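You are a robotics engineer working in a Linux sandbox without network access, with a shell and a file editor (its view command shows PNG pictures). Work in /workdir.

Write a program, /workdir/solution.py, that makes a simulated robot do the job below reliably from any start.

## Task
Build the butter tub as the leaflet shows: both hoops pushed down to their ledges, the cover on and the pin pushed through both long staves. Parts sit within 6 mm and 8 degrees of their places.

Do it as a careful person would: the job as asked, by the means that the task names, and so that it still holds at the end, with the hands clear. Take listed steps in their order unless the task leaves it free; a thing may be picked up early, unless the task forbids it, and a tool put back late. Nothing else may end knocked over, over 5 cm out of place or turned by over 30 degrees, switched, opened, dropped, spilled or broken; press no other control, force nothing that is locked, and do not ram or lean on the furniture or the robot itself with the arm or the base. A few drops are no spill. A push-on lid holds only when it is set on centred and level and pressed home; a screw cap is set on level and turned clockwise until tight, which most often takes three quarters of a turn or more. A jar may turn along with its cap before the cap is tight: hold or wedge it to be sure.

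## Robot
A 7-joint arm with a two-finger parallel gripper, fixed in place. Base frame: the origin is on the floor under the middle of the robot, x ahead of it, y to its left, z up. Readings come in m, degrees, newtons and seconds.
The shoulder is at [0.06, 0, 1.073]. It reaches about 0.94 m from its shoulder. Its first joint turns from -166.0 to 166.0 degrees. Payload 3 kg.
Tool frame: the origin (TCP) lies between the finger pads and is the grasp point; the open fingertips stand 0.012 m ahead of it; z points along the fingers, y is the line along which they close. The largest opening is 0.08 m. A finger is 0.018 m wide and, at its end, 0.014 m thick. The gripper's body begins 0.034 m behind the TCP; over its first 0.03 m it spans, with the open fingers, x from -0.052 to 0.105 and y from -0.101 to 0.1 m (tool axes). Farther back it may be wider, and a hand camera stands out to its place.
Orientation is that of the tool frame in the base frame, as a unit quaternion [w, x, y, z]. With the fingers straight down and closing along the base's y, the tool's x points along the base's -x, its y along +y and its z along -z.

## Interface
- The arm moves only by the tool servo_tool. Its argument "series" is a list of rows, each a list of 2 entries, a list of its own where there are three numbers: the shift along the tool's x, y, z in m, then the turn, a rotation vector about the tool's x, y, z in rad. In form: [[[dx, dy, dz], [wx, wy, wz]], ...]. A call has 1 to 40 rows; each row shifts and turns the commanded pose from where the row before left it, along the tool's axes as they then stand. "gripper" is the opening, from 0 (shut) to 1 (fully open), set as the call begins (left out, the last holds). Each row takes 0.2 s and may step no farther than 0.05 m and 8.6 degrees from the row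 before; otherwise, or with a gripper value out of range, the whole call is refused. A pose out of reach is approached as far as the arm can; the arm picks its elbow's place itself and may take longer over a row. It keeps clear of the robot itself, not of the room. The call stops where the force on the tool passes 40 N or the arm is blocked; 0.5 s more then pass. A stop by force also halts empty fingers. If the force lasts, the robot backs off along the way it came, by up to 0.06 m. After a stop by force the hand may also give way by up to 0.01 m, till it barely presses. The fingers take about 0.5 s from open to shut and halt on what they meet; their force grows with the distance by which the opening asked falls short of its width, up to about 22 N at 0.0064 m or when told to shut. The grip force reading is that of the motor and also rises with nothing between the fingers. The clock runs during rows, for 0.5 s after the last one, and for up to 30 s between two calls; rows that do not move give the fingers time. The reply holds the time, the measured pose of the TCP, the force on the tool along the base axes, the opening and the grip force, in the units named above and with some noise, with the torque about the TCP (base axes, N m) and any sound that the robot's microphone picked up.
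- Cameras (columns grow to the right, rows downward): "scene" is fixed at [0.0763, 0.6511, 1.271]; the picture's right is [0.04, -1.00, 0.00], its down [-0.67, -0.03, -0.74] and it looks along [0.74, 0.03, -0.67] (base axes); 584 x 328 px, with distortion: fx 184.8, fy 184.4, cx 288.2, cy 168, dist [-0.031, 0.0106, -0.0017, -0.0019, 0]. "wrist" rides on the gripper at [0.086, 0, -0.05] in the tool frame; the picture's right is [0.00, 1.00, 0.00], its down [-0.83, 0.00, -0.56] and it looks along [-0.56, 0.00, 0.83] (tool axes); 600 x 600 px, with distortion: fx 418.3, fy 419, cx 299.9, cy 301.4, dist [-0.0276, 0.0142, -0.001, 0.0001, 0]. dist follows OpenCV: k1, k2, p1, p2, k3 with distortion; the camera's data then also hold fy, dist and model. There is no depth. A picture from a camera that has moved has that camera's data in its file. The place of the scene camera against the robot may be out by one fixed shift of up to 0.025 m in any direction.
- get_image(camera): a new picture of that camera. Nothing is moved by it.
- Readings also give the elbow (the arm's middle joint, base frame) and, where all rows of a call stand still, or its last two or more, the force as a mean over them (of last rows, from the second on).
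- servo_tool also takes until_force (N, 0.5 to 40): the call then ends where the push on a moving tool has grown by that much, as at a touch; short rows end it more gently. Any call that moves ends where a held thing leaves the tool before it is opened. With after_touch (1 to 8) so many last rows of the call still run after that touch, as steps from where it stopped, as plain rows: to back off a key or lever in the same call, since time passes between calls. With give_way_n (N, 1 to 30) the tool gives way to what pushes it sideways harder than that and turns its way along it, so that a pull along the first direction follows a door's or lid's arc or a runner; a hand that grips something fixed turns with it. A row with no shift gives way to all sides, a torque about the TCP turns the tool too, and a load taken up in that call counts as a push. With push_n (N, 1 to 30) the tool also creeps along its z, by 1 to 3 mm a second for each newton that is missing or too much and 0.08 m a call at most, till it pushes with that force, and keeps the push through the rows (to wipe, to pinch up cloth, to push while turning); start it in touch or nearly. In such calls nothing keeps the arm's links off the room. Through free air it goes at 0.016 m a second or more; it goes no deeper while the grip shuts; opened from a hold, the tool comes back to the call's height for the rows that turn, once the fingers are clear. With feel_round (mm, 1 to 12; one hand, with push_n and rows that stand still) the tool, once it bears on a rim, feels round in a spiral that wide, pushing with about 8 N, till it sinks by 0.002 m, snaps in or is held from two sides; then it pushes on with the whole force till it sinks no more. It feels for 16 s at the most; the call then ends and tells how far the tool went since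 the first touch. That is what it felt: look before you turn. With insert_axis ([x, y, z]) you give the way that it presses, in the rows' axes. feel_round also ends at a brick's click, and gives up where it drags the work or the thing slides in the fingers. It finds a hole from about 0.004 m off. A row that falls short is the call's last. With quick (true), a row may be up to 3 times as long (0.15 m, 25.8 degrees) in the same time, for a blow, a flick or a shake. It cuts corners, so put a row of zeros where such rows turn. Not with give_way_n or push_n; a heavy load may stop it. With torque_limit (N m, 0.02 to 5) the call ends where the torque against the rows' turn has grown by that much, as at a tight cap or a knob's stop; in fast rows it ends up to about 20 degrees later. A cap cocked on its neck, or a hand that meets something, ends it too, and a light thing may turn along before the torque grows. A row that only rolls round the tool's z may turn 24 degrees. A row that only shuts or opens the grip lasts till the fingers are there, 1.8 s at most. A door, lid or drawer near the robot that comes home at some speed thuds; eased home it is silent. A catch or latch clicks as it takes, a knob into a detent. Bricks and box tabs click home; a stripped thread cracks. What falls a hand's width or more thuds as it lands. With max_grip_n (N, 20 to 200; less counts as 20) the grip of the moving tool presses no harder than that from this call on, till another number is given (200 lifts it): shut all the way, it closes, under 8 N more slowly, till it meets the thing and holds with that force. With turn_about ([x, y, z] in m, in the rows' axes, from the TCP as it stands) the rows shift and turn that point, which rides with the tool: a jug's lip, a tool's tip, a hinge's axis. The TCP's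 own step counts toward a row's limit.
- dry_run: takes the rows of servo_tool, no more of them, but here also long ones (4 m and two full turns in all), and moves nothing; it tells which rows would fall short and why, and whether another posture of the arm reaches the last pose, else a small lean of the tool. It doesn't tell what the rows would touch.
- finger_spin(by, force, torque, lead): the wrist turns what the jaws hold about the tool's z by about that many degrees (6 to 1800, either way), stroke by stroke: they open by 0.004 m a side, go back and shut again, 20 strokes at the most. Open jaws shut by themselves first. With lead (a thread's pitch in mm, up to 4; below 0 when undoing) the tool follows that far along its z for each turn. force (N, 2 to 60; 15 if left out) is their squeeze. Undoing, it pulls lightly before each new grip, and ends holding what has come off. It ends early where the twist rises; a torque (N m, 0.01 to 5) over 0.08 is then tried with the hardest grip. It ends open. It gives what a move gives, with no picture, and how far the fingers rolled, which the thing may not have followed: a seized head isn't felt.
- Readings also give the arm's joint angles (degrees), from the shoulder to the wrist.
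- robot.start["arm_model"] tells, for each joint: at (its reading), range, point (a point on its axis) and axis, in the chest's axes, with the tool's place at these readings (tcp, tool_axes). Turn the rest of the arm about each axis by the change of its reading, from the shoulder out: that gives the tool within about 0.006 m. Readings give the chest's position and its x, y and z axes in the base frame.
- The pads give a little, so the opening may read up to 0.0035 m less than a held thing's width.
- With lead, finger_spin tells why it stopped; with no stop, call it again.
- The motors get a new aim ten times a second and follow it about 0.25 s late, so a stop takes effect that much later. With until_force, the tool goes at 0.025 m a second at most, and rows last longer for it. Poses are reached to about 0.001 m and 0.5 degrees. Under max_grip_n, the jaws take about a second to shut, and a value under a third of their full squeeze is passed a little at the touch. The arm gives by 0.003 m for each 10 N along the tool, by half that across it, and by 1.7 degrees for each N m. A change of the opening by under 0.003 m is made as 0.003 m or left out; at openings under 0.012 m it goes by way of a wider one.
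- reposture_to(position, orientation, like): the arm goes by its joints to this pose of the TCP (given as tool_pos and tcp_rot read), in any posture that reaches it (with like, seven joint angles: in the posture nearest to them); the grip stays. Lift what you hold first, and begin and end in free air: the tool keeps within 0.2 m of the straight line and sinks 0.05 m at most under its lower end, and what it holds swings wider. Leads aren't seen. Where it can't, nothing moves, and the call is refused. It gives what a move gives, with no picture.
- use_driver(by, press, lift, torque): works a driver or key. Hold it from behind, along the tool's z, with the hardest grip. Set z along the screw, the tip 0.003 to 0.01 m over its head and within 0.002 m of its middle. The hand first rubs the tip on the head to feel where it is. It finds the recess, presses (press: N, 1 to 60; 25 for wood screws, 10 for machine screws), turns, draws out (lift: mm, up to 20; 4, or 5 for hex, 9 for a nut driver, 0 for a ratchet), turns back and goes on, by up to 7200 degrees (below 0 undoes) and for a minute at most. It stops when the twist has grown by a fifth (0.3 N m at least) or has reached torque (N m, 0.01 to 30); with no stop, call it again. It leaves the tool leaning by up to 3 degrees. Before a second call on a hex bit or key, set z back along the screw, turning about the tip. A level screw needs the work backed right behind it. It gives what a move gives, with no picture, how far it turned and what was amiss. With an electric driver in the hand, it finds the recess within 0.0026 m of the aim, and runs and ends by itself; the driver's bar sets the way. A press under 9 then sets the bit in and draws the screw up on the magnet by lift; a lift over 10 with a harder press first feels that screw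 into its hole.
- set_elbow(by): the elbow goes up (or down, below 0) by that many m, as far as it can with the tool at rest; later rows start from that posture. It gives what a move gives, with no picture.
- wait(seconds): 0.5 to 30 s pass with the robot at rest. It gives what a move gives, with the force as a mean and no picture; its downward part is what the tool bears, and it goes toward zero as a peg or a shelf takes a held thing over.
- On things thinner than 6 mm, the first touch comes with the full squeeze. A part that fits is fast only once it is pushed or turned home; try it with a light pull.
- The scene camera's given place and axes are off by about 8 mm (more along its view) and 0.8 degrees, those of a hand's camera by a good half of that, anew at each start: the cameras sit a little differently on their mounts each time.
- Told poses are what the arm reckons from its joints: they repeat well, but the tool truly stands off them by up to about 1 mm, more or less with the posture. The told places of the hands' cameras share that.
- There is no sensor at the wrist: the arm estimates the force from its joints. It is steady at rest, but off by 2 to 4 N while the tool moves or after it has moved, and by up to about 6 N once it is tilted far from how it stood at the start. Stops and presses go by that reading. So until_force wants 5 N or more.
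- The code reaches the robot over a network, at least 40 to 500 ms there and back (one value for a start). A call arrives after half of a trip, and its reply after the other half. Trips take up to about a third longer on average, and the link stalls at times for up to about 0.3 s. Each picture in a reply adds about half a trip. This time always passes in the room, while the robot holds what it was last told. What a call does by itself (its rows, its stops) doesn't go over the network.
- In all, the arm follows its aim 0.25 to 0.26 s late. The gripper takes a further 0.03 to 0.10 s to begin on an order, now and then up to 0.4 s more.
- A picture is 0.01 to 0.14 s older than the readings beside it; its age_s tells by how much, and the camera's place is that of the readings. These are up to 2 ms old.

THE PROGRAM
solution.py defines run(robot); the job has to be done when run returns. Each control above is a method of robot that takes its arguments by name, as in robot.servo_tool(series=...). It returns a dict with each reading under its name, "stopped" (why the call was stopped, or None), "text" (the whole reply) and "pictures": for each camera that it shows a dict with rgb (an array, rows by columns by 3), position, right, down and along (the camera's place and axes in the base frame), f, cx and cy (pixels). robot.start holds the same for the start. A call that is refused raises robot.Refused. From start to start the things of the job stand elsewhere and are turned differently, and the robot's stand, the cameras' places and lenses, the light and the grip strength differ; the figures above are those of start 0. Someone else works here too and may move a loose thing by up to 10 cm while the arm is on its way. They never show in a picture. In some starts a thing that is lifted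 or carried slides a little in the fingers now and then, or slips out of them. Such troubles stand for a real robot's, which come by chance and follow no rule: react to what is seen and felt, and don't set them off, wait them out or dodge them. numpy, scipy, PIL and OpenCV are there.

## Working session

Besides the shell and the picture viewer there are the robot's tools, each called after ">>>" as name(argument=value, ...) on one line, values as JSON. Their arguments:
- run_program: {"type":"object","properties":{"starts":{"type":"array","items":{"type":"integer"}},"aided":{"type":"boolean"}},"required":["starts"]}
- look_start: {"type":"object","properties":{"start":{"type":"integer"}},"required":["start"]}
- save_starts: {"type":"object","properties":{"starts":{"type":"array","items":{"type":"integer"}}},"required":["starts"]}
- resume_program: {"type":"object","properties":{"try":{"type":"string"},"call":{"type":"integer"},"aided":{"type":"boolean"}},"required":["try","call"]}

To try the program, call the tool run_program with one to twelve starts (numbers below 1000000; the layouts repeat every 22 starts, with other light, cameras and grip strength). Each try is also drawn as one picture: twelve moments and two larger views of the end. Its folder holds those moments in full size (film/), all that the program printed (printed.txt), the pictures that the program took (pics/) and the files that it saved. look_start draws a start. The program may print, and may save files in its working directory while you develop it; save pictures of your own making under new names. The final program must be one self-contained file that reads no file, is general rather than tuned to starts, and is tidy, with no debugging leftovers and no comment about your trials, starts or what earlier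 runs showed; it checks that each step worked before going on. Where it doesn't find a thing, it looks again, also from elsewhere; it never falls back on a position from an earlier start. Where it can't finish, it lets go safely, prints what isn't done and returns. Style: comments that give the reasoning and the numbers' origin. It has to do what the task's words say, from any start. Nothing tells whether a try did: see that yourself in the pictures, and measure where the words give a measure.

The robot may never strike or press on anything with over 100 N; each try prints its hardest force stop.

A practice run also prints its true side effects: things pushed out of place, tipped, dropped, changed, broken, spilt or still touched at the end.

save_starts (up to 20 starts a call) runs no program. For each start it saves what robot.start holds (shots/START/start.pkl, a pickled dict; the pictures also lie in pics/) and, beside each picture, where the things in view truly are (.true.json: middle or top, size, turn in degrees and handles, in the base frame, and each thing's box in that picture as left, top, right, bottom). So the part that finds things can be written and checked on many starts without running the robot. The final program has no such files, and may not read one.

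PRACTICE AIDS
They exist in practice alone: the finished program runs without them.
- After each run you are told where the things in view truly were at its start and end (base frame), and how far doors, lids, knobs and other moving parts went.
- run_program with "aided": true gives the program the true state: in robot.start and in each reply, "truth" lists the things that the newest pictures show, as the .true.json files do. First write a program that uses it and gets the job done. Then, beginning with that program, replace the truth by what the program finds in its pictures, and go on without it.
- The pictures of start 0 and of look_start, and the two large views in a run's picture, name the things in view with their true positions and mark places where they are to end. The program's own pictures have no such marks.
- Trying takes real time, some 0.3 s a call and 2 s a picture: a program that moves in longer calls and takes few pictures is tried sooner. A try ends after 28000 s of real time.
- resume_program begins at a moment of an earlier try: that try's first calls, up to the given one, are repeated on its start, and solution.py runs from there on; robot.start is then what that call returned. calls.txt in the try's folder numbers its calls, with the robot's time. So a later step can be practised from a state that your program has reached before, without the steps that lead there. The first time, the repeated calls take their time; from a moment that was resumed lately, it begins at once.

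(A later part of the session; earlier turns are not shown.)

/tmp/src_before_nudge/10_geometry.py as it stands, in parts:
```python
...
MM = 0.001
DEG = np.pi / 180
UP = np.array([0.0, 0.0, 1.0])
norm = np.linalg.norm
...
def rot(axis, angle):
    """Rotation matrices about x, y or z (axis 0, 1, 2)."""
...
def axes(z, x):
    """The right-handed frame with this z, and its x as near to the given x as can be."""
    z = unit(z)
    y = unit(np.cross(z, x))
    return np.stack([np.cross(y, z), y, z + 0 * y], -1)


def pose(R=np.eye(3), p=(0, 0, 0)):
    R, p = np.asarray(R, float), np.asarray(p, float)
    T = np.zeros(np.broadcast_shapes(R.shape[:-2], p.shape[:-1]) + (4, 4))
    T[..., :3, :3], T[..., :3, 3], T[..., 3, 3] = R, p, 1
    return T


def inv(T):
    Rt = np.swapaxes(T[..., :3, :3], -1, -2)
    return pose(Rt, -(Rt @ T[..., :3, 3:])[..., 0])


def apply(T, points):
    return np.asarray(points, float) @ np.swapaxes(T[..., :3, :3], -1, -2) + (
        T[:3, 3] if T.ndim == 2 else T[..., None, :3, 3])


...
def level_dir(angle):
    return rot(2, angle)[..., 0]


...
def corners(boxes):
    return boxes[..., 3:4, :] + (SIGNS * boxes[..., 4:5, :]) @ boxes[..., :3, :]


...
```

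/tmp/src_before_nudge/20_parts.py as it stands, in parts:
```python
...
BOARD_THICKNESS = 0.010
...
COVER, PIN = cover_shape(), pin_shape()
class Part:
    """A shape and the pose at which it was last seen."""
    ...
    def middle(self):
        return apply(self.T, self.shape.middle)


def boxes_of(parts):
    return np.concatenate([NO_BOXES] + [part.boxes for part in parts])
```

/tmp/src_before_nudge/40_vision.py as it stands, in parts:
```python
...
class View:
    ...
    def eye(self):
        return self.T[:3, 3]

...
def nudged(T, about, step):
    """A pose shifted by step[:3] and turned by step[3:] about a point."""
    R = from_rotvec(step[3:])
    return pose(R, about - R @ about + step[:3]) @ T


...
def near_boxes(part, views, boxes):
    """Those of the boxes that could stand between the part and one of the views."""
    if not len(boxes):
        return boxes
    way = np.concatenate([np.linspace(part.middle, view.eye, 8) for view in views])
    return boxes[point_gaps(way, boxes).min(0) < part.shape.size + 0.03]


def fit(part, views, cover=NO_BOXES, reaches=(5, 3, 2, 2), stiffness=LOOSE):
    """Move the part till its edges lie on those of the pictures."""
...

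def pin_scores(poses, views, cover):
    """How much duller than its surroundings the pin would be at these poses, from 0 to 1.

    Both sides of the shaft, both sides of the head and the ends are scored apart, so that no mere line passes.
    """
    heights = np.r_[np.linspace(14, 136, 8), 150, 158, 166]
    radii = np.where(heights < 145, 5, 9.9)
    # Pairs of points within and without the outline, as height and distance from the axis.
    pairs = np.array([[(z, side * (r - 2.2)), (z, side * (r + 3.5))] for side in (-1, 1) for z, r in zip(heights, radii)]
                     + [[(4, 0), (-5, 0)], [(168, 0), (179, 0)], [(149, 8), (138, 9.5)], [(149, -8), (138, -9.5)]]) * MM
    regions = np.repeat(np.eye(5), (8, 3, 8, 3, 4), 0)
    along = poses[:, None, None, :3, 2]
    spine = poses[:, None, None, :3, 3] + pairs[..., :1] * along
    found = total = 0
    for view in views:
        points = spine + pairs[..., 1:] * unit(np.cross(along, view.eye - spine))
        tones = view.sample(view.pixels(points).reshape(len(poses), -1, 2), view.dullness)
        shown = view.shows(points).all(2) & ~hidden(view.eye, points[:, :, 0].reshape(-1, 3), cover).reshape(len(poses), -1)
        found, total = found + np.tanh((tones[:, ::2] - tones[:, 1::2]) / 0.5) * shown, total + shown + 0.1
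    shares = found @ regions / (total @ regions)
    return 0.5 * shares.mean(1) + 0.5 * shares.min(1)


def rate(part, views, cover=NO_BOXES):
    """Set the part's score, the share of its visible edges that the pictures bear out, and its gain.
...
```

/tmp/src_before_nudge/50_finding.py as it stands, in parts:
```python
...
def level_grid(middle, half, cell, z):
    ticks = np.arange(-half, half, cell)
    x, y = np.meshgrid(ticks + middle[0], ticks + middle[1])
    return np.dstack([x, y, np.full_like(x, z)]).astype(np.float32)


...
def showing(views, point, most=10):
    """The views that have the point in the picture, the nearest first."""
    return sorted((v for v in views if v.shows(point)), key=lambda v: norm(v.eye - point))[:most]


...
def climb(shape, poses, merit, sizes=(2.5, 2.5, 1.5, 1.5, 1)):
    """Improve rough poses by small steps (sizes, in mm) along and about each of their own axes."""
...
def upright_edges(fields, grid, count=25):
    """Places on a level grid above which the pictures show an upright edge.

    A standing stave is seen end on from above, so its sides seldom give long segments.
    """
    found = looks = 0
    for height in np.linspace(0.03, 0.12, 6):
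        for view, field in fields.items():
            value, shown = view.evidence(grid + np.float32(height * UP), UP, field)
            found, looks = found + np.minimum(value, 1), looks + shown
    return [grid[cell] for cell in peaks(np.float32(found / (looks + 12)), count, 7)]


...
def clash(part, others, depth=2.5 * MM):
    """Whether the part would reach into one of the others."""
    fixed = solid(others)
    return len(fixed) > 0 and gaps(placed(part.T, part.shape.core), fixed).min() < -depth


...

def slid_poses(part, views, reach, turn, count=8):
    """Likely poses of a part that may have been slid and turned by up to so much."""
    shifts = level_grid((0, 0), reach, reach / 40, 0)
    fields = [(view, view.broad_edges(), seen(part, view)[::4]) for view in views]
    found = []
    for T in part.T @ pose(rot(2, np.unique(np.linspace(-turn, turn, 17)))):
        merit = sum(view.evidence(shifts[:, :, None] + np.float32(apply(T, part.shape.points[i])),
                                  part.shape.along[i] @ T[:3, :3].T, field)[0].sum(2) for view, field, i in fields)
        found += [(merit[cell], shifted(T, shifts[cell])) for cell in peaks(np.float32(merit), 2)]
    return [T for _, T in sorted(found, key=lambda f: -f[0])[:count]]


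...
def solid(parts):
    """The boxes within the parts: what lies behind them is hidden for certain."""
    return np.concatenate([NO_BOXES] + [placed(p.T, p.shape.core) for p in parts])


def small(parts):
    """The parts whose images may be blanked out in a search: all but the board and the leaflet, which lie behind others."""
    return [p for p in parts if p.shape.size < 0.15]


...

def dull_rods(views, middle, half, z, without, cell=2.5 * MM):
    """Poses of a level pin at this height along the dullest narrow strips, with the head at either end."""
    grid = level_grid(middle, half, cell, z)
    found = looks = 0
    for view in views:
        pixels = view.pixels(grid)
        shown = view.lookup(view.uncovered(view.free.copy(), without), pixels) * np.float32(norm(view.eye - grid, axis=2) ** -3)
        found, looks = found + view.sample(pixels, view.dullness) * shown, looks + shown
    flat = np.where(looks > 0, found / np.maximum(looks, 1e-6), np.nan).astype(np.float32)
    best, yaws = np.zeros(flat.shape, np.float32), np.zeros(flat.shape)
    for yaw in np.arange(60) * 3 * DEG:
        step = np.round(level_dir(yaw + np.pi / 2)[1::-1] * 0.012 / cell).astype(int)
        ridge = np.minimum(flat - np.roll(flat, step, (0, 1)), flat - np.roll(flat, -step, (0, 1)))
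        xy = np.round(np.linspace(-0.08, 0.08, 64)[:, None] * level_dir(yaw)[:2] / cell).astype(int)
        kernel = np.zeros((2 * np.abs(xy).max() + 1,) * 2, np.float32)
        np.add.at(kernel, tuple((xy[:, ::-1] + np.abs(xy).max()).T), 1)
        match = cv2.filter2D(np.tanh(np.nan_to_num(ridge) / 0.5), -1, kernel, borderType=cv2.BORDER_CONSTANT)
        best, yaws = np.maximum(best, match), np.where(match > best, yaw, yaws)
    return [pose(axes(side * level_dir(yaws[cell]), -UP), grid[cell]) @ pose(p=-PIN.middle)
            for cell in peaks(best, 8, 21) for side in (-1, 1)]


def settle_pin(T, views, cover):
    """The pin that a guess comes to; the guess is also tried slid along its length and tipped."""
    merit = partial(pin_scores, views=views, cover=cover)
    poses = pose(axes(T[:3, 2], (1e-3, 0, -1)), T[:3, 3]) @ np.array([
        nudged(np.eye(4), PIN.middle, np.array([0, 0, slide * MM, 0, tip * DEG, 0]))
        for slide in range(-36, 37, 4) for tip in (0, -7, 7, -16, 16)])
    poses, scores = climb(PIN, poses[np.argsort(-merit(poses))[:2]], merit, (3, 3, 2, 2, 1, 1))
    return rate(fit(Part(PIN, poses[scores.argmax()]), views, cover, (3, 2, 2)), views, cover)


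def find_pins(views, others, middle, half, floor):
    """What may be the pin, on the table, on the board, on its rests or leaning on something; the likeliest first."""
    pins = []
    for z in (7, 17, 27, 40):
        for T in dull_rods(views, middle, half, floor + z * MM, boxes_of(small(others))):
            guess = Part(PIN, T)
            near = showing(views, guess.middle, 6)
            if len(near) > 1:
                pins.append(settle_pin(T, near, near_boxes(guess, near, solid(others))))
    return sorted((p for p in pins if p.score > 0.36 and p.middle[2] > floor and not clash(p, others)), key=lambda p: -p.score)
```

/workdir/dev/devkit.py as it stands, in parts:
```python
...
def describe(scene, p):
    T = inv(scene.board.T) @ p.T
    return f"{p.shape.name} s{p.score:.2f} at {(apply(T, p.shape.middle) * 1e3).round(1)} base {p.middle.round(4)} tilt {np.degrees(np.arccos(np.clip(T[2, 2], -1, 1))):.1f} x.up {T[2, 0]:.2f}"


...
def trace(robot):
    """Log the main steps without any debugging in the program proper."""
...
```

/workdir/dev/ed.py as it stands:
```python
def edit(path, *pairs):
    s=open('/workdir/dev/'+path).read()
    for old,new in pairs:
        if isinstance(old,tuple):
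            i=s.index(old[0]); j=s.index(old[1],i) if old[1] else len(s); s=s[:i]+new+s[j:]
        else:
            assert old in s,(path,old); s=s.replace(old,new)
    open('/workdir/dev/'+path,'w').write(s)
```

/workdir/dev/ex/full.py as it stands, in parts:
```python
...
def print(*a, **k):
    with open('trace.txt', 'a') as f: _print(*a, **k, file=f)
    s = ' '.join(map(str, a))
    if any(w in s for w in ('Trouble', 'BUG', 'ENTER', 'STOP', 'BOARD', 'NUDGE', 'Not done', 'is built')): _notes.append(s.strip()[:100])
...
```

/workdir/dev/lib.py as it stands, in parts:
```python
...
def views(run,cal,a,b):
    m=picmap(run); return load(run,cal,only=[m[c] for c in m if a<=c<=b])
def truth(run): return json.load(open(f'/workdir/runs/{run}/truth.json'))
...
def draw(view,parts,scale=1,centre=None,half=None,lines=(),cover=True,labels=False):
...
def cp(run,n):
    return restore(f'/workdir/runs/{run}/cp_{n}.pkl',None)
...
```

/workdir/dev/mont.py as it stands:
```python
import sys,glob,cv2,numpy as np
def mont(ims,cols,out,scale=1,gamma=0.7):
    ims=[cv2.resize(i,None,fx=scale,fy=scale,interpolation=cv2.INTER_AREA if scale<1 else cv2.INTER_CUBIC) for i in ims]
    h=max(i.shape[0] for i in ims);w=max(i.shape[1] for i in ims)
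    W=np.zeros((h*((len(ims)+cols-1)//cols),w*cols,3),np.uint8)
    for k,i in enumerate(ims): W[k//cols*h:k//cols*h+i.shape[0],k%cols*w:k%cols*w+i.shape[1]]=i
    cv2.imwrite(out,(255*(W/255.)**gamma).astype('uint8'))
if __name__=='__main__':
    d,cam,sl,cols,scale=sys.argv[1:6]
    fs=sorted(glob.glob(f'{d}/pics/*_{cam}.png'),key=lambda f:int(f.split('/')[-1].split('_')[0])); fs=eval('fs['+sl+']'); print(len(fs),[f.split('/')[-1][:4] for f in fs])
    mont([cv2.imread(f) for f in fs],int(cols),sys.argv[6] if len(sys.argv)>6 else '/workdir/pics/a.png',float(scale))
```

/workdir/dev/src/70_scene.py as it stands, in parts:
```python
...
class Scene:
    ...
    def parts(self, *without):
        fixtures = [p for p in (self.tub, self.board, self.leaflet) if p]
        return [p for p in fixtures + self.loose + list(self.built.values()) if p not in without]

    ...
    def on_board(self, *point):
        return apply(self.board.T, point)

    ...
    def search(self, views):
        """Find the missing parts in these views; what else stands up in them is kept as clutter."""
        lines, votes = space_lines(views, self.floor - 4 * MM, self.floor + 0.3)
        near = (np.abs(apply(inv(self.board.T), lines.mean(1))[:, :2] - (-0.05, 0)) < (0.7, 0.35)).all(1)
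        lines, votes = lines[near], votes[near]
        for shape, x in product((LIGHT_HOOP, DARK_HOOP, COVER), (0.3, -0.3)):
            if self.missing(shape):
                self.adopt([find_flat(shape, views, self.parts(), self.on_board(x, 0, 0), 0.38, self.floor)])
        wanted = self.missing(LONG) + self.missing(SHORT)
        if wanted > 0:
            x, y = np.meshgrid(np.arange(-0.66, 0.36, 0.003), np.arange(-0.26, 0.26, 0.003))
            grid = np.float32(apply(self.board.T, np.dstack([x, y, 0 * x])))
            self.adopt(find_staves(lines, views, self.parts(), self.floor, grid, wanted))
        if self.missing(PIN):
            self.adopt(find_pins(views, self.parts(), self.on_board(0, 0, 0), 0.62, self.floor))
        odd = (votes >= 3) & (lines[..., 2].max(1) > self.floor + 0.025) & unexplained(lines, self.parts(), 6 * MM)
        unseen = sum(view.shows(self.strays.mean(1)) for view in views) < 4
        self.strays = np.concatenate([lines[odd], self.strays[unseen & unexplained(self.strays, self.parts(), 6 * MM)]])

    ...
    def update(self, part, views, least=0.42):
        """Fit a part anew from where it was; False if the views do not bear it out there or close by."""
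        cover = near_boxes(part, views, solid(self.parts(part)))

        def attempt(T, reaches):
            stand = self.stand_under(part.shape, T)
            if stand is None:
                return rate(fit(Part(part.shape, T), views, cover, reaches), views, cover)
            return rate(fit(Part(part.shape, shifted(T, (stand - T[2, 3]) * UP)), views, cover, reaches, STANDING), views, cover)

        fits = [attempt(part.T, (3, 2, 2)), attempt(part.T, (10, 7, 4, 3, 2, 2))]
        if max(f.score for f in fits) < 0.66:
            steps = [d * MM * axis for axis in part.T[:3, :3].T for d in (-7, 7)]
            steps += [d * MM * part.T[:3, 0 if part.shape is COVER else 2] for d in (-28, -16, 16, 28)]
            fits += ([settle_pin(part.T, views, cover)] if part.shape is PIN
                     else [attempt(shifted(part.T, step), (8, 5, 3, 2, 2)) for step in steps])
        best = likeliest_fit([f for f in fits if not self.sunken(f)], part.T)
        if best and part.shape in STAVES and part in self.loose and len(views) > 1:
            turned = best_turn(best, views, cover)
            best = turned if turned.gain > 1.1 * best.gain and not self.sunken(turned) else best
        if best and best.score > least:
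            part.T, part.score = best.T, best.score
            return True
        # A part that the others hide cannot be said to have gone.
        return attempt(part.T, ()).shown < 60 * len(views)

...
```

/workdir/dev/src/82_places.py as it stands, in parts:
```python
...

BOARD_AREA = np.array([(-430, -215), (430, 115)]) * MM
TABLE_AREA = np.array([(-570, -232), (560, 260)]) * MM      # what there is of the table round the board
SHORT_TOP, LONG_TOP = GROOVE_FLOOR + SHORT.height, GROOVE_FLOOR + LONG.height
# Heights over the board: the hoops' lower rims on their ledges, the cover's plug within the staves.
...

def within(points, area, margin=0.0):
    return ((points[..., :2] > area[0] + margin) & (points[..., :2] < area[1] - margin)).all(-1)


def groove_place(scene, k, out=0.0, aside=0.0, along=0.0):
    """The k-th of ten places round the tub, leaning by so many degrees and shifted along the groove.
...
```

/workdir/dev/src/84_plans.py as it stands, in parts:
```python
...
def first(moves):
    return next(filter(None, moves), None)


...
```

```bash
cd /workdir/dev; cat > e1.py <<'EOF'
from ed import edit
edit('src/40_vision.py',
('''def pin_scores(poses, views, cover):
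    """How much duller than its surroundings the pin would be at these poses, from 0 to 1.
''','''def pin_scores(poses, views, cover, sunlit=False):
    """How much duller than its surroundings the pin would be at these poses, from 0 to 1; sunlit, it may be brighter, too.
'''),
('''        found, total = found + np.tanh((tones[:, ::2] - tones[:, 1::2]) / 0.5) * shown, total + shown + 0.1
''','''        step = np.tanh((tones[:, ::2] - tones[:, 1::2]) / 0.5)
        found, total = found + (np.abs(step) if sunlit else step) * shown, total + shown + 0.1
'''))
edit('src/50_finding.py',
(('def settle_pin(','def find_pins('),'''def settle_pin(T, views, cover, sunlit):
    """The pin that a guess comes to, tried also slid along its length and tipped. In the sun, the guess may be its shadow."""
    merit = partial(pin_scores, views=views, cover=cover, sunlit=sunlit)
    steps = product(range(-24, 25, 3) if sunlit else [0], range(-36, 37, 4), (0, -7, 7) if sunlit else (0, -7, 7, -16, 16))
    poses = pose(axes(T[:3, 2], (1e-3, 0, -1)), T[:3, 3]) @ np.array([
        nudged(np.eye(4), PIN.middle, np.array([0, aside * MM, slide * MM, 0, tip * DEG, 0])) for aside, slide, tip in steps])
    poses, _ = climb(PIN, poses[np.argsort(-merit(poses))[:2 + 4 * sunlit]], merit, (3, 3, 2, 2, 1, 1))
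    return max((rate(fit(Part(PIN, T), views, cover, (3, 2, 2)), views, cover) for T in poses), key=lambda pin: pin.score)


'''),
(('    pins = []\n    for z in (7',None),'''    guesses = [Part(PIN, T) for z in (7, 17, 27, 40)
               for T in dull_rods(views, middle, half, floor + z * MM, boxes_of(small(others)))]
    pins = []
    for sunlit, guess in product((False, True), guesses):
        near = showing(views, guess.middle, 6)
        if len(near) > 1 and not (sunlit and any(pin.score > 0.6 for pin in pins)):
            pin = settle_pin(guess.T, near, near_boxes(guess, near, solid(others)), sunlit)
            pins += [pin] * (pin.score > 0.36 and pin.middle[2] > floor and not clash(pin, others))
    return sorted(pins, key=lambda pin: -pin.score)


'''))
edit('src/70_scene.py',
('''[settle_pin(part.T, views, cover)] if part.shape is PIN''','''[settle_pin(part.T, views, cover, sunlit) for sunlit in (False, True)] if part.shape is PIN'''))
EOF
cp -r src /tmp/src_bak48; python e1.py; cat > pinreg.py <<'EOF'
from lib import *
runs=sys.argv[1:] or [r.split('/')[-1] for r in sorted(glob.glob('/workdir/runs/0[34]*')) if os.path.exists(r+'/truth.txt') and os.path.exists(r+'/trace.txt') and 'CAL' in open(r+'/trace.txt').read()]
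for run in runs:
    try:
        n=min(int(f.split('_')[-1][:-4]) for f in glob.glob(f'/workdir/runs/{run}/cp_*.pkl'))
        j=cp(run,n); s=j.scene; V=views(run,j.arm.calibration,6,n)
    except Exception as e: print(run,'skip',e); continue
    tr=[x for l in open(f'/workdir/runs/{run}/truth.txt') for c,T in [json.loads(l)] if c<=n for x in T if 'pin' in x['name']]
    if not tr: print(run,'no truth'); continue
    c=np.array(tr[-1]['centre']); t=time.time()
    P=find_pins(V,[p for p in s.parts() if p.shape is not PIN],s.on_board(0,0,0),0.62,s.floor)
    good=[p for p in P if norm(p.middle-c)<0.005]; bad=[p for p in P if norm(p.middle-c)>=0.005]
    print(run,'%.0fs'%(time.time()-t),'OK ' if P and P[0] in good else 'FAIL',(apply(inv(s.board.T),c)*1e3).round(),'good',[round(p.score,2) for p in good[:2]],'bad',[(round(p.score,2),round(norm(p.middle-c)*1e3)) for p in bad[:3]],flush=True)
EOF
python pinreg.py 048_start277 045_start269 048_start276
```

```text
Traceback (most recent call last):
  File "/workdir/dev/pinreg.py", line 11, in <module>
    P=find_pins(V,[p for p in s.parts() if p.shape is not PIN],s.on_board(0,0,0),0.62,s.floor)
  File "/workdir/dev/src/50_finding.py", line 476, in find_pins
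    pins += [pin] * (pin.score > 0.36 and pin.middle[2] > floor and not clash(pin, others))
            ~~~~~~^~~~~~~~~~~~~~~~~~~~~~~~~~~~~~~~~~~~~~~~~~~~~~~~~~~~~~~~~~~~~~~~~~~~~~~~~
TypeError: can't multiply sequence by non-int of type 'numpy.bool'
```

```bash
cd /workdir/dev; cat > e1.py <<'EOF'
from ed import edit
edit('src/50_finding.py',
('''            pins += [pin] * (pin.score > 0.36 and pin.middle[2] > floor and not clash(pin, others))
''','''            if pin.score > 0.36 and pin.middle[2] > floor and not clash(pin, others):
                pins.append(pin)
'''))
EOF
python e1.py; python pinreg.py 048_start277 045_start269 048_start276
```

```text
048_start277 35s FAIL [ -14. -161.   17.] good [] bad [(np.float64(0.44), 877), (np.float64(0.4), 868), (np.float64(0.36), 850)]
045_start269 43s OK  [ -14. -160.   18.] good [np.float64(0.55), np.float64(0.38)] bad [(np.float64(0.38), 7)]
048_start276 10s OK  [ 113. -115.    8.] good [np.float64(0.79), np.float64(0.79)] bad [(np.float64(0.37), 218)]
```

```bash
cd /workdir/dev; cat > t4.py <<'EOF'
from lib import *
run='048_start277'; j=cp(run,86); s=j.scene; V=views(run,j.arm.calibration,6,86)
c=s.on_board(-0.014,-0.161,0.017)
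others=[p for p in s.parts() if p.shape is not PIN]
near=showing(V,c,6); ims=[]
for side in (1,-1):
    T=pose(axes(side*s.board.T[:3,0],-UP),c)@pose(p=-PIN.middle)
    p=Part(PIN,T); cover=near_boxes(p,near,solid(others))
    print(side,rate(p,near,cover).score,pin_scores(T[None],near,cover),pin_scores(T[None],near,cover,True))
    fit(p,near,cover,(3,2,2)); print(rate(p,near,cover).score,describe(s,p))
    if side==1: ims=[draw(v,[p],2,c,130) for v in near]
for z in (7,17,27,40):
    print(z,[(apply(inv(s.board.T),apply(T,PIN.middle))*1e3).round().astype(int)[:2].tolist() for T in dull_rods(V,s.on_board(0,0,0),0.62,s.floor+z*MM,boxes_of(small(others)))[::2]])
cv2.imwrite('/workdir/pics/a.png',np.vstack([np.hstack(ims[:3]),np.hstack(ims[3:6])]))
EOF
python t4.py
```

```text
1 0.3241007143422863 [0.1937] [0.363]
0.6012075990264485 pin s0.60 at [ -14.8 -160.2   16.9] base [ 0.1868 -0.3647  0.7468] tilt 90.0 x.up -1.00
-1 0.2412829273831599 [0.1867] [0.2967]
0.3832239371046898 pin s0.38 at [ -13.8 -160.2   17.1] base [ 0.186  -0.3654  0.7469] tilt 90.0 x.up -1.00
7 [[-16, -217], [62, 150], [343, -219], [758, 59], [-58, -175], [184, -378], [455, -341], [-433, -137]]
17 [[55, 143], [753, 54], [326, -219], [-105, 741], [209, -219], [458, -337], [-17, -255], [36, -166]]
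27 [[-16, -164], [53, 138], [746, 47], [324, -221], [-102, 719], [70, 778], [-40, -260], [462, -334]]
40 [[-86, -232], [-19, -168], [75, 748], [313, -221], [102, 134], [737, 38], [-26, -260], [265, 223]]
```

View /workdir/pics/a.png

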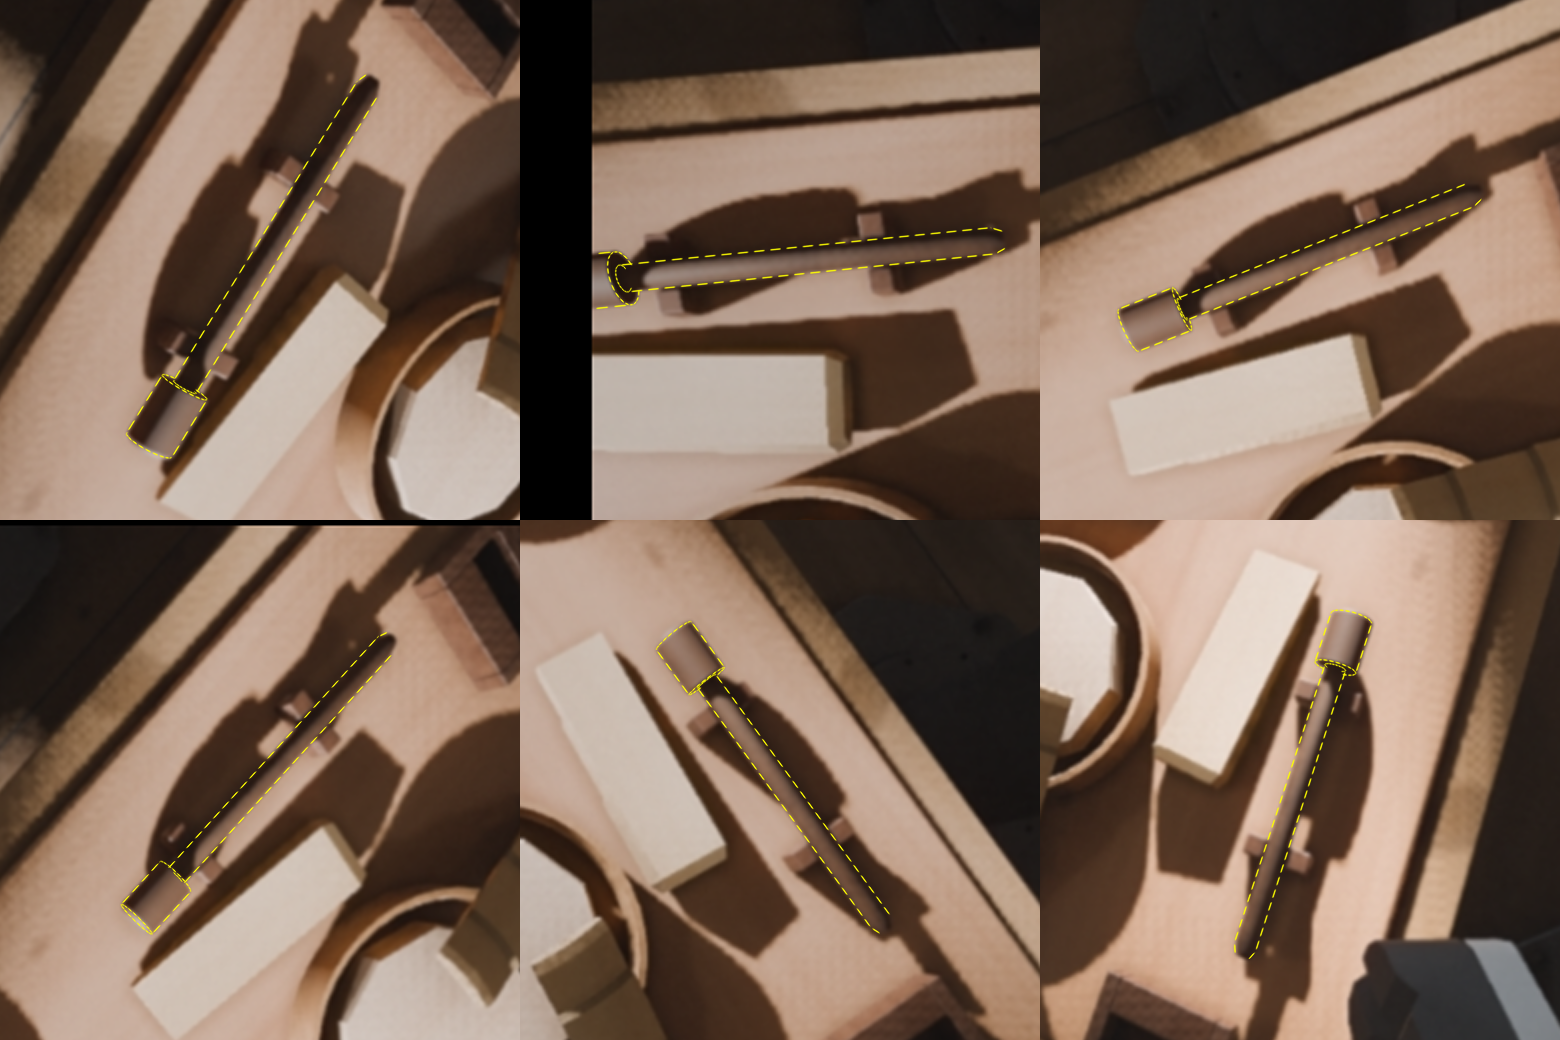

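```bash
cd /workdir/dev; cp /tmp/src_bak48/{40_vision,50_finding,70_scene}.py src/; cat > e1.py <<'EOF'
from ed import edit
edit('src/50_finding.py',
('''    for T in part.T @ pose(rot(2, np.unique(np.linspace(-turn, turn, 17)))):
''','''    for T in (nudged(part.T, part.middle, np.r_[0, 0, 0, yaw * UP]) for yaw in np.unique(np.linspace(-turn, turn, turns))):
'''),
('def slid_poses(part, views, reach, turn, count=8):','def slid_poses(part, views, reach, turn, turns=17, count=8):'),
(('def dull_rods(','    found = looks = 0'),'''def dull_rods(views, board, z, without, cell=2.5 * MM):
    """Poses of a level pin at this height along the dullest narrow strips on the table, with the head at either end."""
    grid = level_grid(board.middle, 0.62, cell, z)
'''),
('''    return [pose(axes(side * level_dir(yaws[cell]), -UP), grid[cell]) @ pose(p=-PIN.middle)
''','''    best *= within(apply(inv(board.T), grid), TABLE_AREA)
    return [pose(axes(side * level_dir(yaws[cell]), -UP), grid[cell]) @ pose(p=-PIN.middle)
'''),
(('def settle_pin(',None),'''def pin_by_tone(T, views, cover):
    """The pin that a guess comes to; the guess is also tried slid along its length and tipped."""
    merit = partial(pin_scores, views=views, cover=cover)
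    poses = pose(axes(T[:3, 2], (1e-3, 0, -1)), T[:3, 3]) @ np.array([
        nudged(np.eye(4), PIN.middle, np.array([0, 0, slide * MM, 0, tip * DEG, 0]))
        for slide in range(-36, 37, 4) for tip in (0, -7, 7, -16, 16)])
    poses, scores = climb(PIN, poses[np.argsort(-merit(poses))[:2]], merit, (3, 3, 2, 2, 1, 1))
    return rate(fit(Part(PIN, poses[scores.argmax()]), views, cover, (3, 2, 2)), views, cover)


def pin_by_edges(T, views, cover):
    """The pin near a guess, which in the sun may be its shadow."""
    fits = [fit(Part(PIN, slid), views, cover, (3, 2, 2)) for slid in slid_poses(Part(PIN, T), views, 0.05, 8 * DEG, 9, 4)]
    return max((rate(pin, views, cover) for pin in fits), key=lambda pin: pin.score)


def find_pins(views, others, board):
    """What may be the pin, on the table, on the board, on its rests or leaning on something; the likeliest first."""
    floor, taken = board.T[2, 3] - BOARD_THICKNESS, boxes_of(small(others))
    guesses = [Part(PIN, T) for z in (27, 17, 7, 40) for T in dull_rods(views, board, floor + z * MM, taken)]
    pins = []
    for way, guess in product((pin_by_tone, pin_by_edges), guesses):
        near = showing(views, guess.middle, 6)
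        if len(near) > 1 and (way is pin_by_tone or all(pin.score < 0.55 for pin in pins)):
            pin = way(guess.T, near, near_boxes(guess, near, solid(others)))
            if pin.score > 0.36 and pin.middle[2] > floor and not clash(pin, others):
                pins.append(pin)
    return sorted(pins, key=lambda pin: -pin.score)


'''))
edit('src/70_scene.py',
('''[settle_pin(part.T, views, cover)] if part.shape is PIN''','''[way(part.T, views, cover) for way in (pin_by_tone, pin_by_edges)] if part.shape is PIN'''),
('find_pins(views, self.parts(), self.on_board(0, 0, 0), 0.62, self.floor)','find_pins(views, self.parts(), self.board)'))
edit('src/82_places.py',
('''BOARD_AREA = np.array([(-430, -215), (430, 115)]) * MM
TABLE_AREA = np.array([(-570, -232), (560, 260)]) * MM      # what there is of the table round the board
''',''),
('''def within(points, area, margin=0.0):
    return ((points[..., :2] > area[0] + margin) & (points[..., :2] < area[1] - margin)).all(-1)


''',''))
EOF
python e1.py; sed -n 1,186p src/10_geometry.py; sed -n 1,218p src/20_parts.py
```

```text
from contextlib import contextmanager
from dataclasses import dataclass
from functools import cached_property, lru_cache, partial
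from itertools import product

import cv2
import numpy as np
from scipy.spatial.transform import Rotation

# ------------------------------------------------------------------ geometry
# Lengths are in m and angles in rad unless a name says otherwise. A pose is a
# 4 x 4 matrix. A box is a 5 x 3 array: its three axes, its middle, its half sizes.

MM = 0.001
DEG = np.pi / 180
UP = np.array([0.0, 0.0, 1.0])
norm = np.linalg.norm


def unit(v):
    v = np.asarray(v, float)
    return v / (norm(v, axis=-1, keepdims=True) + 1e-12)


def dot(a, b):
    return np.einsum("...i,...i->...", a, b)


def rot(axis, angle):
    """Rotation matrices about x, y or z (axis 0, 1, 2)."""
    angle = np.asarray(angle, float)
    i, j = (axis + 1) % 3, (axis + 2) % 3
    R = np.zeros(angle.shape + (3, 3))
    R[..., axis, axis] = 1
    R[..., i, i] = R[..., j, j] = np.cos(angle)
    R[..., j, i] = np.sin(angle)
    R[..., i, j] = -R[..., j, i]
    return R


def from_rotvec(w):
    return Rotation.from_rotvec(w).as_matrix()


def to_rotvec(R):
    return Rotation.from_matrix(R).as_rotvec()


def axes(z, x):
    """The right-handed frame with this z, and its x as near to the given x as can be."""
    z = unit(z)
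    y = unit(np.cross(z, x))
    return np.stack([np.cross(y, z), y, z + 0 * y], -1)


def pose(R=np.eye(3), p=(0, 0, 0)):
    R, p = np.asarray(R, float), np.asarray(p, float)
    T = np.zeros(np.broadcast_shapes(R.shape[:-2], p.shape[:-1]) + (4, 4))
    T[..., :3, :3], T[..., :3, 3], T[..., 3, 3] = R, p, 1
    return T


def inv(T):
    Rt = np.swapaxes(T[..., :3, :3], -1, -2)
    return pose(Rt, -(Rt @ T[..., :3, 3:])[..., 0])


def apply(T, points):
    return np.asarray(points, float) @ np.swapaxes(T[..., :3, :3], -1, -2) + (
        T[:3, 3] if T.ndim == 2 else T[..., None, :3, 3])


def shifted(T, by):
    return pose(T[..., :3, :3], T[..., :3, 3] + by)


def heading(v):
    return np.arctan2(v[..., 1], v[..., 0])


def level_dir(angle):
    return rot(2, angle)[..., 0]


def angle_between(a, b):
    return np.arccos(np.clip(dot(unit(a), unit(b)), -1, 1))


def apart(A, B):
    """Distance and angle between two poses."""
    return norm(A[:3, 3] - B[:3, 3]), norm(to_rotvec(A[:3, :3].T @ B[:3, :3]))


def close_to(A, B, distance, angle):
    return bool(np.all(np.less(apart(A, B), (distance, angle))))


def between(A, B, step, turn):
    """Poses on the straight way from A to B (A left out), at most step and turn apart."""
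    w = to_rotvec(A[:3, :3].T @ B[:3, :3])
    way = B[:3, 3] - A[:3, 3]
    n = int(max(1, np.ceil(norm(way) / step), np.ceil(norm(w) / turn)))
    f = np.arange(1, n + 1)[:, None] / n
    return pose(A[:3, :3] @ from_rotvec(f * w), A[:3, 3] + f * way)


def box(x, y, z):
    """A box from its spans along x, y and z in mm."""
    lo, hi = np.sort(np.array([x, y, z], float).T, 0) * MM
    return np.vstack([np.eye(3), (lo + hi) / 2, (hi - lo) / 2])


def placed(T, boxes):
    """Boxes (n) carried by one pose or by many: the result is (..., n, 5, 3)."""
    out = boxes @ np.swapaxes(T[..., None, :3, :3], -1, -2)
    out[..., 3, :] += T[..., None, :3, 3]
    out[..., 4, :] = boxes[..., 4, :]
    return out


def grown(boxes, by):
    out = boxes.copy()
    out[..., 4, :] += by
    return out


SIGNS = np.array([[x, y, z] for x in (-1, 1) for y in (-1, 1) for z in (-1, 1)], float)
NO_BOXES = np.zeros((0, 5, 3))


def corners(boxes):
    return boxes[..., 3:4, :] + (SIGNS * boxes[..., 4:5, :]) @ boxes[..., :3, :]


def point_gaps(points, boxes):
    """Distance of each point (n) from each box (m), 0 inside: (n, m)."""
    local = points @ boxes[:, :3].reshape(-1, 3).T - dot(boxes[:, :3], boxes[:, 3:4]).ravel()
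    out = np.maximum(np.abs(local) - boxes[:, 4].ravel(), 0).reshape(len(points), len(boxes), 3)
    return np.sqrt(dot(out, out))


def pair_gaps(a, b):
    """Gap between boxes a[i] and b[i] by the 15 separating axes; below 0 where they overlap."""
    R = a[:, :3] @ np.swapaxes(b[:, :3], 1, 2)
    A = np.abs(R)
    t = dot(a[:, :3], (b[:, 3] - a[:, 3])[:, None])
    ha, hb = a[:, 4], b[:, 4]
    best = np.maximum((np.abs(t) - ha - dot(A, hb[:, None])).max(1),
                      (np.abs((t[:, None] @ R)[:, 0]) - hb - (ha[:, None] @ A)[:, 0]).max(1))
    i, j = [1, 2, 0], [2, 0, 1]
    reach = np.abs(t[:, j, None] * R[:, i] - t[:, i, None] * R[:, j])
    width = (ha[:, i, None] * A[:, j] + ha[:, j, None] * A[:, i]
             + hb[:, None, i] * A[:, :, j] + hb[:, None, j] * A[:, :, i])
    length = np.sqrt(np.maximum(1 - R * R, 0))
    crossed = np.where(length > 0.05, (reach - width) / np.maximum(length, 0.05), -np.inf)
    return np.maximum(best, crossed.max((1, 2)))


def gaps(moving, fixed, far=0.03):
    """For each moving box, the gap to the nearest fixed box, cut off at far."""
    flat = moving.reshape(-1, 5, 3)
    out = np.full(len(flat), float(far))
    for s in range(0, len(flat), 4000):
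        a = flat[s:s + 4000]
        reach = norm(a[:, 4], axis=1) + far
        lo, hi = (a[:, 3] - reach[:, None]).min(0), (a[:, 3] + reach[:, None]).max(0)
        span = (np.abs(fixed[:, :3]) * fixed[:, 4, :, None]).sum(1)
        b = fixed[((fixed[:, 3] + span > lo) & (fixed[:, 3] - span < hi)).all(1)]
        i, j = np.nonzero(point_gaps(a[:, 3], b) < reach[:, None])
        if len(i):
            np.minimum.at(out, s + i, pair_gaps(a[i], b[j]))
    return out.reshape(moving.shape[:-2])


def hidden(eye, points, boxes):
    """Which points have one of the boxes between them and the eye."""
    if not len(boxes) or not len(points):
        return np.zeros(len(points), bool)
    start = dot(boxes[:, :3], eye - boxes[:, 3:4])
    way = ((points - eye) @ boxes[:, :3].reshape(-1, 3).T).reshape(len(points), -1, 3)
    way = 1 / np.where(np.abs(way) < 1e-9, 1e-9, way)
    mid, half = -start * way, boxes[:, 4] * np.abs(way)
    enter, leave = (mid - half).max(2), (mid + half).min(2)
    return ((enter < leave) & (enter < 1) & (leave > 0)).any(1)


# ------------------------------------------------------------------ the kit
# Sizes in mm, measured by fitting these same outlines to close pictures of the parts.


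def loft(rings, caps=True):
    """Edges (start, end and both face normals) of a solid stacked from counter-clockwise rings along z."""
    S = np.asarray(rings, float) * MM
    nxt = np.roll(S, -1, 1)
    side = unit(np.cross(unit(nxt[1:] - S[:-1]), unit(S[1:] - nxt[:-1])))
    cap = np.tile(UP, (1, S.shape[1], 1))
    faces = np.concatenate([-cap if caps else side[:1], side, cap])
    groups = ((S, S[:-1]), (nxt, S[1:]), (faces[:-1], side), (faces[1:], np.roll(side, 1, 1)))
    return np.stack([np.concatenate([g.reshape(-1, 3) for g in group]) for group in groups], 1)


def outline(ring, z, inward=False):
    """The top edge of an upright wall; inward where the wall faces the ring's middle."""
    A = np.c_[ring, np.full(len(ring), z)] * MM
    B = np.roll(A, -1, 0)
    wall = np.cross(unit(B - A), UP)
    return np.stack([A, B, np.tile(UP, (len(A), 1)), -wall if inward else wall], 1)


def circle(radius, n=48, phase=0.0):
    return radius * level_dir(phase + np.arange(n) * 2 * np.pi / n)[:, :2]


def rectangle(x, y):
    return np.array([(x[0], y[0]), (x[1], y[0]), (x[1], y[1]), (x[0], y[1])], float)


def at_height(ring, z):
    return np.c_[ring, np.full(len(ring), z)]


def carried(T, edges):
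    return np.concatenate([apply(T, edges[:, :2]), edges[:, 2:] @ T[:3, :3].T], 1)


def ring_boxes(inner, outer, z, n=20):
    half = (inner + outer) / 2 * np.tan(np.pi / n)
    return placed(pose(rot(2, np.arange(n) * 2 * np.pi / n)),
                  np.array([box((inner, outer), (-half, half), z)]))[:, 0]


def disc_boxes(apothem, z, n=10):
    """A regular polygon as the union of the strips between its opposite sides."""
    half = apothem * np.tan(np.pi / n)
    return placed(pose(rot(2, np.arange(n // 2) * 2 * np.pi / n)),
                  np.array([box((-apothem, apothem), (-half, half), z)]))[:, 0]


class Shape:
    """A part's edges as sample points, the boxes round it, and boxes within it that hide its far edges."""

    def __init__(self, name, edges, boxes, core=NO_BOXES, step=0.006):
        self.name, self.boxes, self.core = name, np.array(boxes), np.array(core)
        self.edges = edges = np.concatenate(edges)
        length = norm(edges[:, 1] - edges[:, 0], axis=1)
        bend = angle_between(edges[:, 2], edges[:, 3])
        keep = (length > 1.5 * MM) & (bend > 2 * DEG)
        edges, length, bend = edges[keep], length[keep], bend[keep]
        count = np.maximum(1, np.round(length / step)).astype(int)
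        e = np.repeat(np.arange(len(edges)), count)
        f = np.concatenate([(np.arange(c) + 0.5) / c for c in count])[:, None]
        self.points = edges[e, 0] + f * (edges[e, 1] - edges[e, 0])
        self.along = unit(edges[e, 1] - edges[e, 0])
        self.normals = edges[e, 2:]
        self.length = (length / count)[e]
        # The facets of a round surface show only where they form its outline.
        self.crease = bend[e] > 32 * DEG
        tips = corners(self.boxes).reshape(-1, 3)
        self.middle = (tips.min(0) + tips.max(0)) / 2
        self.size = norm(tips - self.middle, axis=1).max()


def stave_shape(name, height):
    """Origin: foot of the flat inner face. x points out of the tub and z up the stave."""
    def section(z, thick, cut=0.0, inner=0.0):
        # The sides are bevelled by 18 degrees (ten staves); the outer face is an arc.
        corner = thick - 3.1 * (56 + thick) / 70
        half = [17.5 + 0.325 * x - cut for x in (inner, corner)]
        arc = [(thick - (thick - corner) * s * s, half[1] * s, z) for s in np.linspace(-1, 1, 5)]
        return [(inner, half[0], z), (inner, -half[0], z)] + arc

    edges = [loft([section(0, 12.7, 2.7, 2.3), section(5.5, 14), section(52, 14), section(55, 11),
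                   section(95, 11), section(98, 8), *[section(125, 8)] * (height > 125),
                   section(height - 5, 8), section(height, 6)])]
    if name == "long stave":
        for x, sign in ((0, -1), (8, 1)):
            rim = outline(circle(HOLE_RADIUS / MM, 12), 0, inward=True)
            edges.append(carried(pose(axes((sign, 0, 0), UP), (x * MM, 0, HOLE_HEIGHT)), rim))
    steps = ((14, 21, (0, 55)), (11, 20, (55, 98)), (8, 19.2, (98, height)))
    shape = Shape(name, edges, [box((0, t), (-w, w), z) for t, w, z in steps],
                  [box((0.4, t - 3.2), (-17.3, 17.3), (max(z[0] - 3, 5), z[1] - 3)) for t, _, z in steps])
    shape.height = height * MM
    # For rough searches: some points on the sharp edges, and the straight edges that a line
    # in space may be, each with the number of turns to try about it.
    lengthwise = np.flatnonzero(shape.crease & (np.abs(shape.along[:, 2]) > 0.95))
    crosswise = np.flatnonzero(shape.crease & (np.abs(shape.along[:, 1]) > 0.9)
                               & (np.abs(np.abs(shape.points[:, 1]) - 0.011) < 0.006))
    crosswise = crosswise[np.abs(shape.points[crosswise, 2] - shape.middle[2]) > 0.058]
    shape.sparse = np.r_[lengthwise[::3], crosswise]
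    y = shape.points[shape.sparse, 1]
    side = np.arange(len(y)) < len(lengthwise[::3])
    shape.regions = np.float32([side & (y > 0), side & (y < 0), ~side]).T
    runs = [((0, 17.5, 3), (0, 17.5, height)), ((10.9, 21, 5), (10.9, 21, 52)), ((8, 20.1, 55), (8, 20.1, 95)),
            ((11.5, 21.2, 5), (7.5, 20, 95)), ((11.5, 21.2, 5), (4, 19, height)), ((5.2, 19.2, 98), (5.2, 19.2, height))]
    shape.anchors = [(*(np.array(run) * (MM, side * MM, MM)), 48) for run in runs for side in (-1, 1)]
    shape.anchors += [(*(np.array([(x, -18, z), (x, 18, z)]) * MM), 120)
                      for x, z in ((2, 0), (11, 3), (11, 53), (8, 96), (2, height))]
    return shape


@lru_cache(maxsize=None)
def crown_shape(stave, free_sides):
    """Joints hardly show, so a stave in the tub is known by its top and by its free sides (1 toward y, -1 away)."""
    y, z = stave.edges[:, :2, 1], stave.edges[:, :2, 2]
    at_side = np.abs(y).min(1) > 0.017
    shows = np.where(at_side, np.isin(np.sign(y[:, 0]), free_sides) & (z.min(1) > 0.05) | (z.max(1) > 0.13), z.min(1) > 0.119)
    return Shape(stave.name, [stave.edges[shows]], stave.boxes, stave.core, step=0.005)


def hoop_shape(name, inner):
    """Origin: middle of the lower rim. The wall is 4.5 mm thick and 17 mm high."""
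    outer = inner + 4.5
    rims = np.concatenate([outline(circle(outer), 17), outline(circle(inner), 17, inward=True)])
    lower = carried(pose(rot(0, np.pi), (0, 0, 17 * MM)), rims)
    shape = Shape(name, [rims, lower], ring_boxes(inner, outer, (0, 17)),
                  ring_boxes(inner + 1, outer - 1.5, (1, 16)), step=0.009)
    shape.radius = (inner + outer) / 2 * MM
    return shape


def cover_shape():
    """Origin: middle of the plug's underside. x runs along the handle, from flat to flat."""
    first = np.arccos(53.5 / 63)
    angles = np.linspace(first, np.pi - first, 11)
    rim = 63 * level_dir(np.r_[angles, angles + np.pi])[:, :2]
    handle = rectangle((-39.9, 39.9), (-7.9, 7.9))
    edges = [loft([at_height(rim, 8.4), at_height(rim, 17)]),
             loft([at_height(handle, 17), at_height(handle, 31.6)], caps=False)]
    grip = box((-40, 40), (-8, 8), (17, 32))
    boxes = [grip, box((-53.5, 53.5), (-40, 40), (0, 17)), box((-42, 42), (-54, 54), (0, 17)),
             box((-25, 25), (-62, 62), (8, 17))]
    core = [grown(grip, -MM), box((-52, 52), (-33, 33), (9, 16.5)), box((-33, 33), (-52, 52), (9, 16.5))]
    return Shape("cover", edges, boxes, core, step=0.008)


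def pin_shape():
    """Origin: the tip. z runs to the head."""
    profile = ((3, 0), (5, 5), (5, 145), (9.9, 145.01), (9.9, 171.5))
    return Shape("pin", [loft([at_height(circle(r, 20), z) for r, z in profile])],
                 [box((-5, 5), (-5, 5), (0, 145)), box((-9.5, 9.5), (-9.5, 9.5), (145, 171.5))],
                 [box((-3.3, 3.3), (-3.3, 3.3), (1, 146)), box((-6.8, 6.8), (-6.8, 6.8), (145.5, 171))])


def bottom_shape(rim):
    """Origin: middle of the underside. x points at one of the ten flats of the floor."""
    floor = circle(53.1 / np.cos(np.pi / 10), 10, np.pi / 10)
    edges = [outline(floor, 26), outline(circle(74.5), 28), outline(circle(71.05), 28, inward=True)]
    return Shape("tub bottom", edges if rim else edges[:1],
                 np.concatenate([ring_boxes(71, 74.5, (0, 28)), disc_boxes(54.5, (0, 26))]),
                 np.concatenate([ring_boxes(71.3, 73.3, (0, 27)), disc_boxes(52.3, (0, 25))]), step=0.008)


def board_shape(rim):
    """Origin: on the board's face where the tub belongs. The two racks lie toward -x."""
    edges = [outline(rectangle((-430, 430), (-215, 115)), -1.8)] * rim      # below its eased corner
    boxes = [box((-430, 430), (-215, 115), (-12, 0))]
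    for y in RACK_ROWS:
        edges.append(outline(rectangle((-400, -130), (y - 31, y + 31)), RACK_HEIGHT))
        boxes.append(box((-400, -130), (y - 31, y + 31), (0, RACK_HEIGHT)))
        edges += [outline(rectangle((x - 8, x + 8), (y - 23.5, y + 23.5)), RACK_HEIGHT, inward=True)
                  for x in RACK_SLOTS]
    rests = [box((x - 5, x + 5), (-175, -145), (0, 17.5)) for x in (-50, 30)]       # for the pin
    # Between its slots a rack is solid.
    ends = np.r_[-400, np.add.outer(RACK_SLOTS, (-8, 8)).ravel(), -130].reshape(-1, 2)
    core = [box(x, (y - 31, y + 31), (0, RACK_HEIGHT)) for x in ends for y in RACK_ROWS]
    core += [box((-400, -130), (y + s * 23.5, y + s * 31), (0, RACK_HEIGHT)) for s in (-1, 1) for y in RACK_ROWS]
    # The rests are solid up to their notches.
    core += [box((x - 5, x + 5), (-174, -146), (0, 12)) for x in (-50, 30)]
    return Shape("board", edges, boxes + rests, grown(np.array(boxes[:1] + core), -MM), step=0.012)


RACK_ROWS, RACK_SLOTS, RACK_HEIGHT = (5, -135), (-375, -320, -265, -210, -155), 21.5
BOARD_THICKNESS = 0.010
HOLE_HEIGHT, HOLE_RADIUS = 0.158, 0.0062
SHORT, LONG = stave_shape("short stave", 125), stave_shape("long stave", 180)
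LIGHT_HOOP, DARK_HOOP = hoop_shape("light hoop", 66.6), hoop_shape("dark hoop", 63.6)
BOTTOM, FLOOR = bottom_shape(rim=True), bottom_shape(rim=False)
BOARD, RACKS = board_shape(rim=True), board_shape(rim=False)
COVER, PIN = cover_shape(), pin_shape()


class Part:
    """A shape and the pose at which it was last seen."""

    def __init__(self, shape, T, score=0.0):
        self.shape, self.T, self.score = shape, T, score
        self.gain = self.lead = self.shown = 0.0
        self.failed = []        # grasps that did not hold, as tool poses in the part's frame
        self.shoves = 0         # how often it was moved only to make room
        self.doubts = 0         # how many close looks running did not bear it out

    @property
    def boxes(self):
        return placed(self.T, self.shape.boxes)

    @property
    def middle(self):
        return apply(self.T, self.shape.middle)


def boxes_of(parts):
    return np.concatenate([NO_BOXES] + [part.boxes for part in parts])
```

```bash
cd /workdir/dev; cat > e1.py <<'EOF'
from ed import edit
edit('src/10_geometry.py',
('''def box(x, y, z):
''','''def within(points, area, margin=0.0):
    """Which points lie over an area that is given by two corners."""
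    return ((points[..., :2] > area[0] + margin) & (points[..., :2] < area[1] - margin)).all(-1)


def box(x, y, z):
'''))
edit('src/20_parts.py',
('''BOARD_THICKNESS = 0.010
''','''BOARD_THICKNESS, BOARD_AREA = 0.010, np.array([(-430, -215), (430, 115)]) * MM
TABLE_AREA = np.array([(-570, -232), (560, 260)]) * MM      # what there is of the table round the board
'''))
EOF
python e1.py; sed -i 's/s.on_board(0,0,0),0.62,s.floor)/s.board)/; s/round(p.score,2)/round(float(p.score),2)/g' pinreg.py; python pinreg.py 048_start277 045_start269 048_start276; (python pinreg.py > /tmp/pinreg.txt 2>&1 &)
```

```text
048_start277 13s OK  [ -14. -161.   17.] good [0.6] bad []
045_start269 16s OK  [ -14. -160.   18.] good [0.61] bad []
048_start276 12s OK  [ 113. -115.    8.] good [0.73, 0.7] bad []
```

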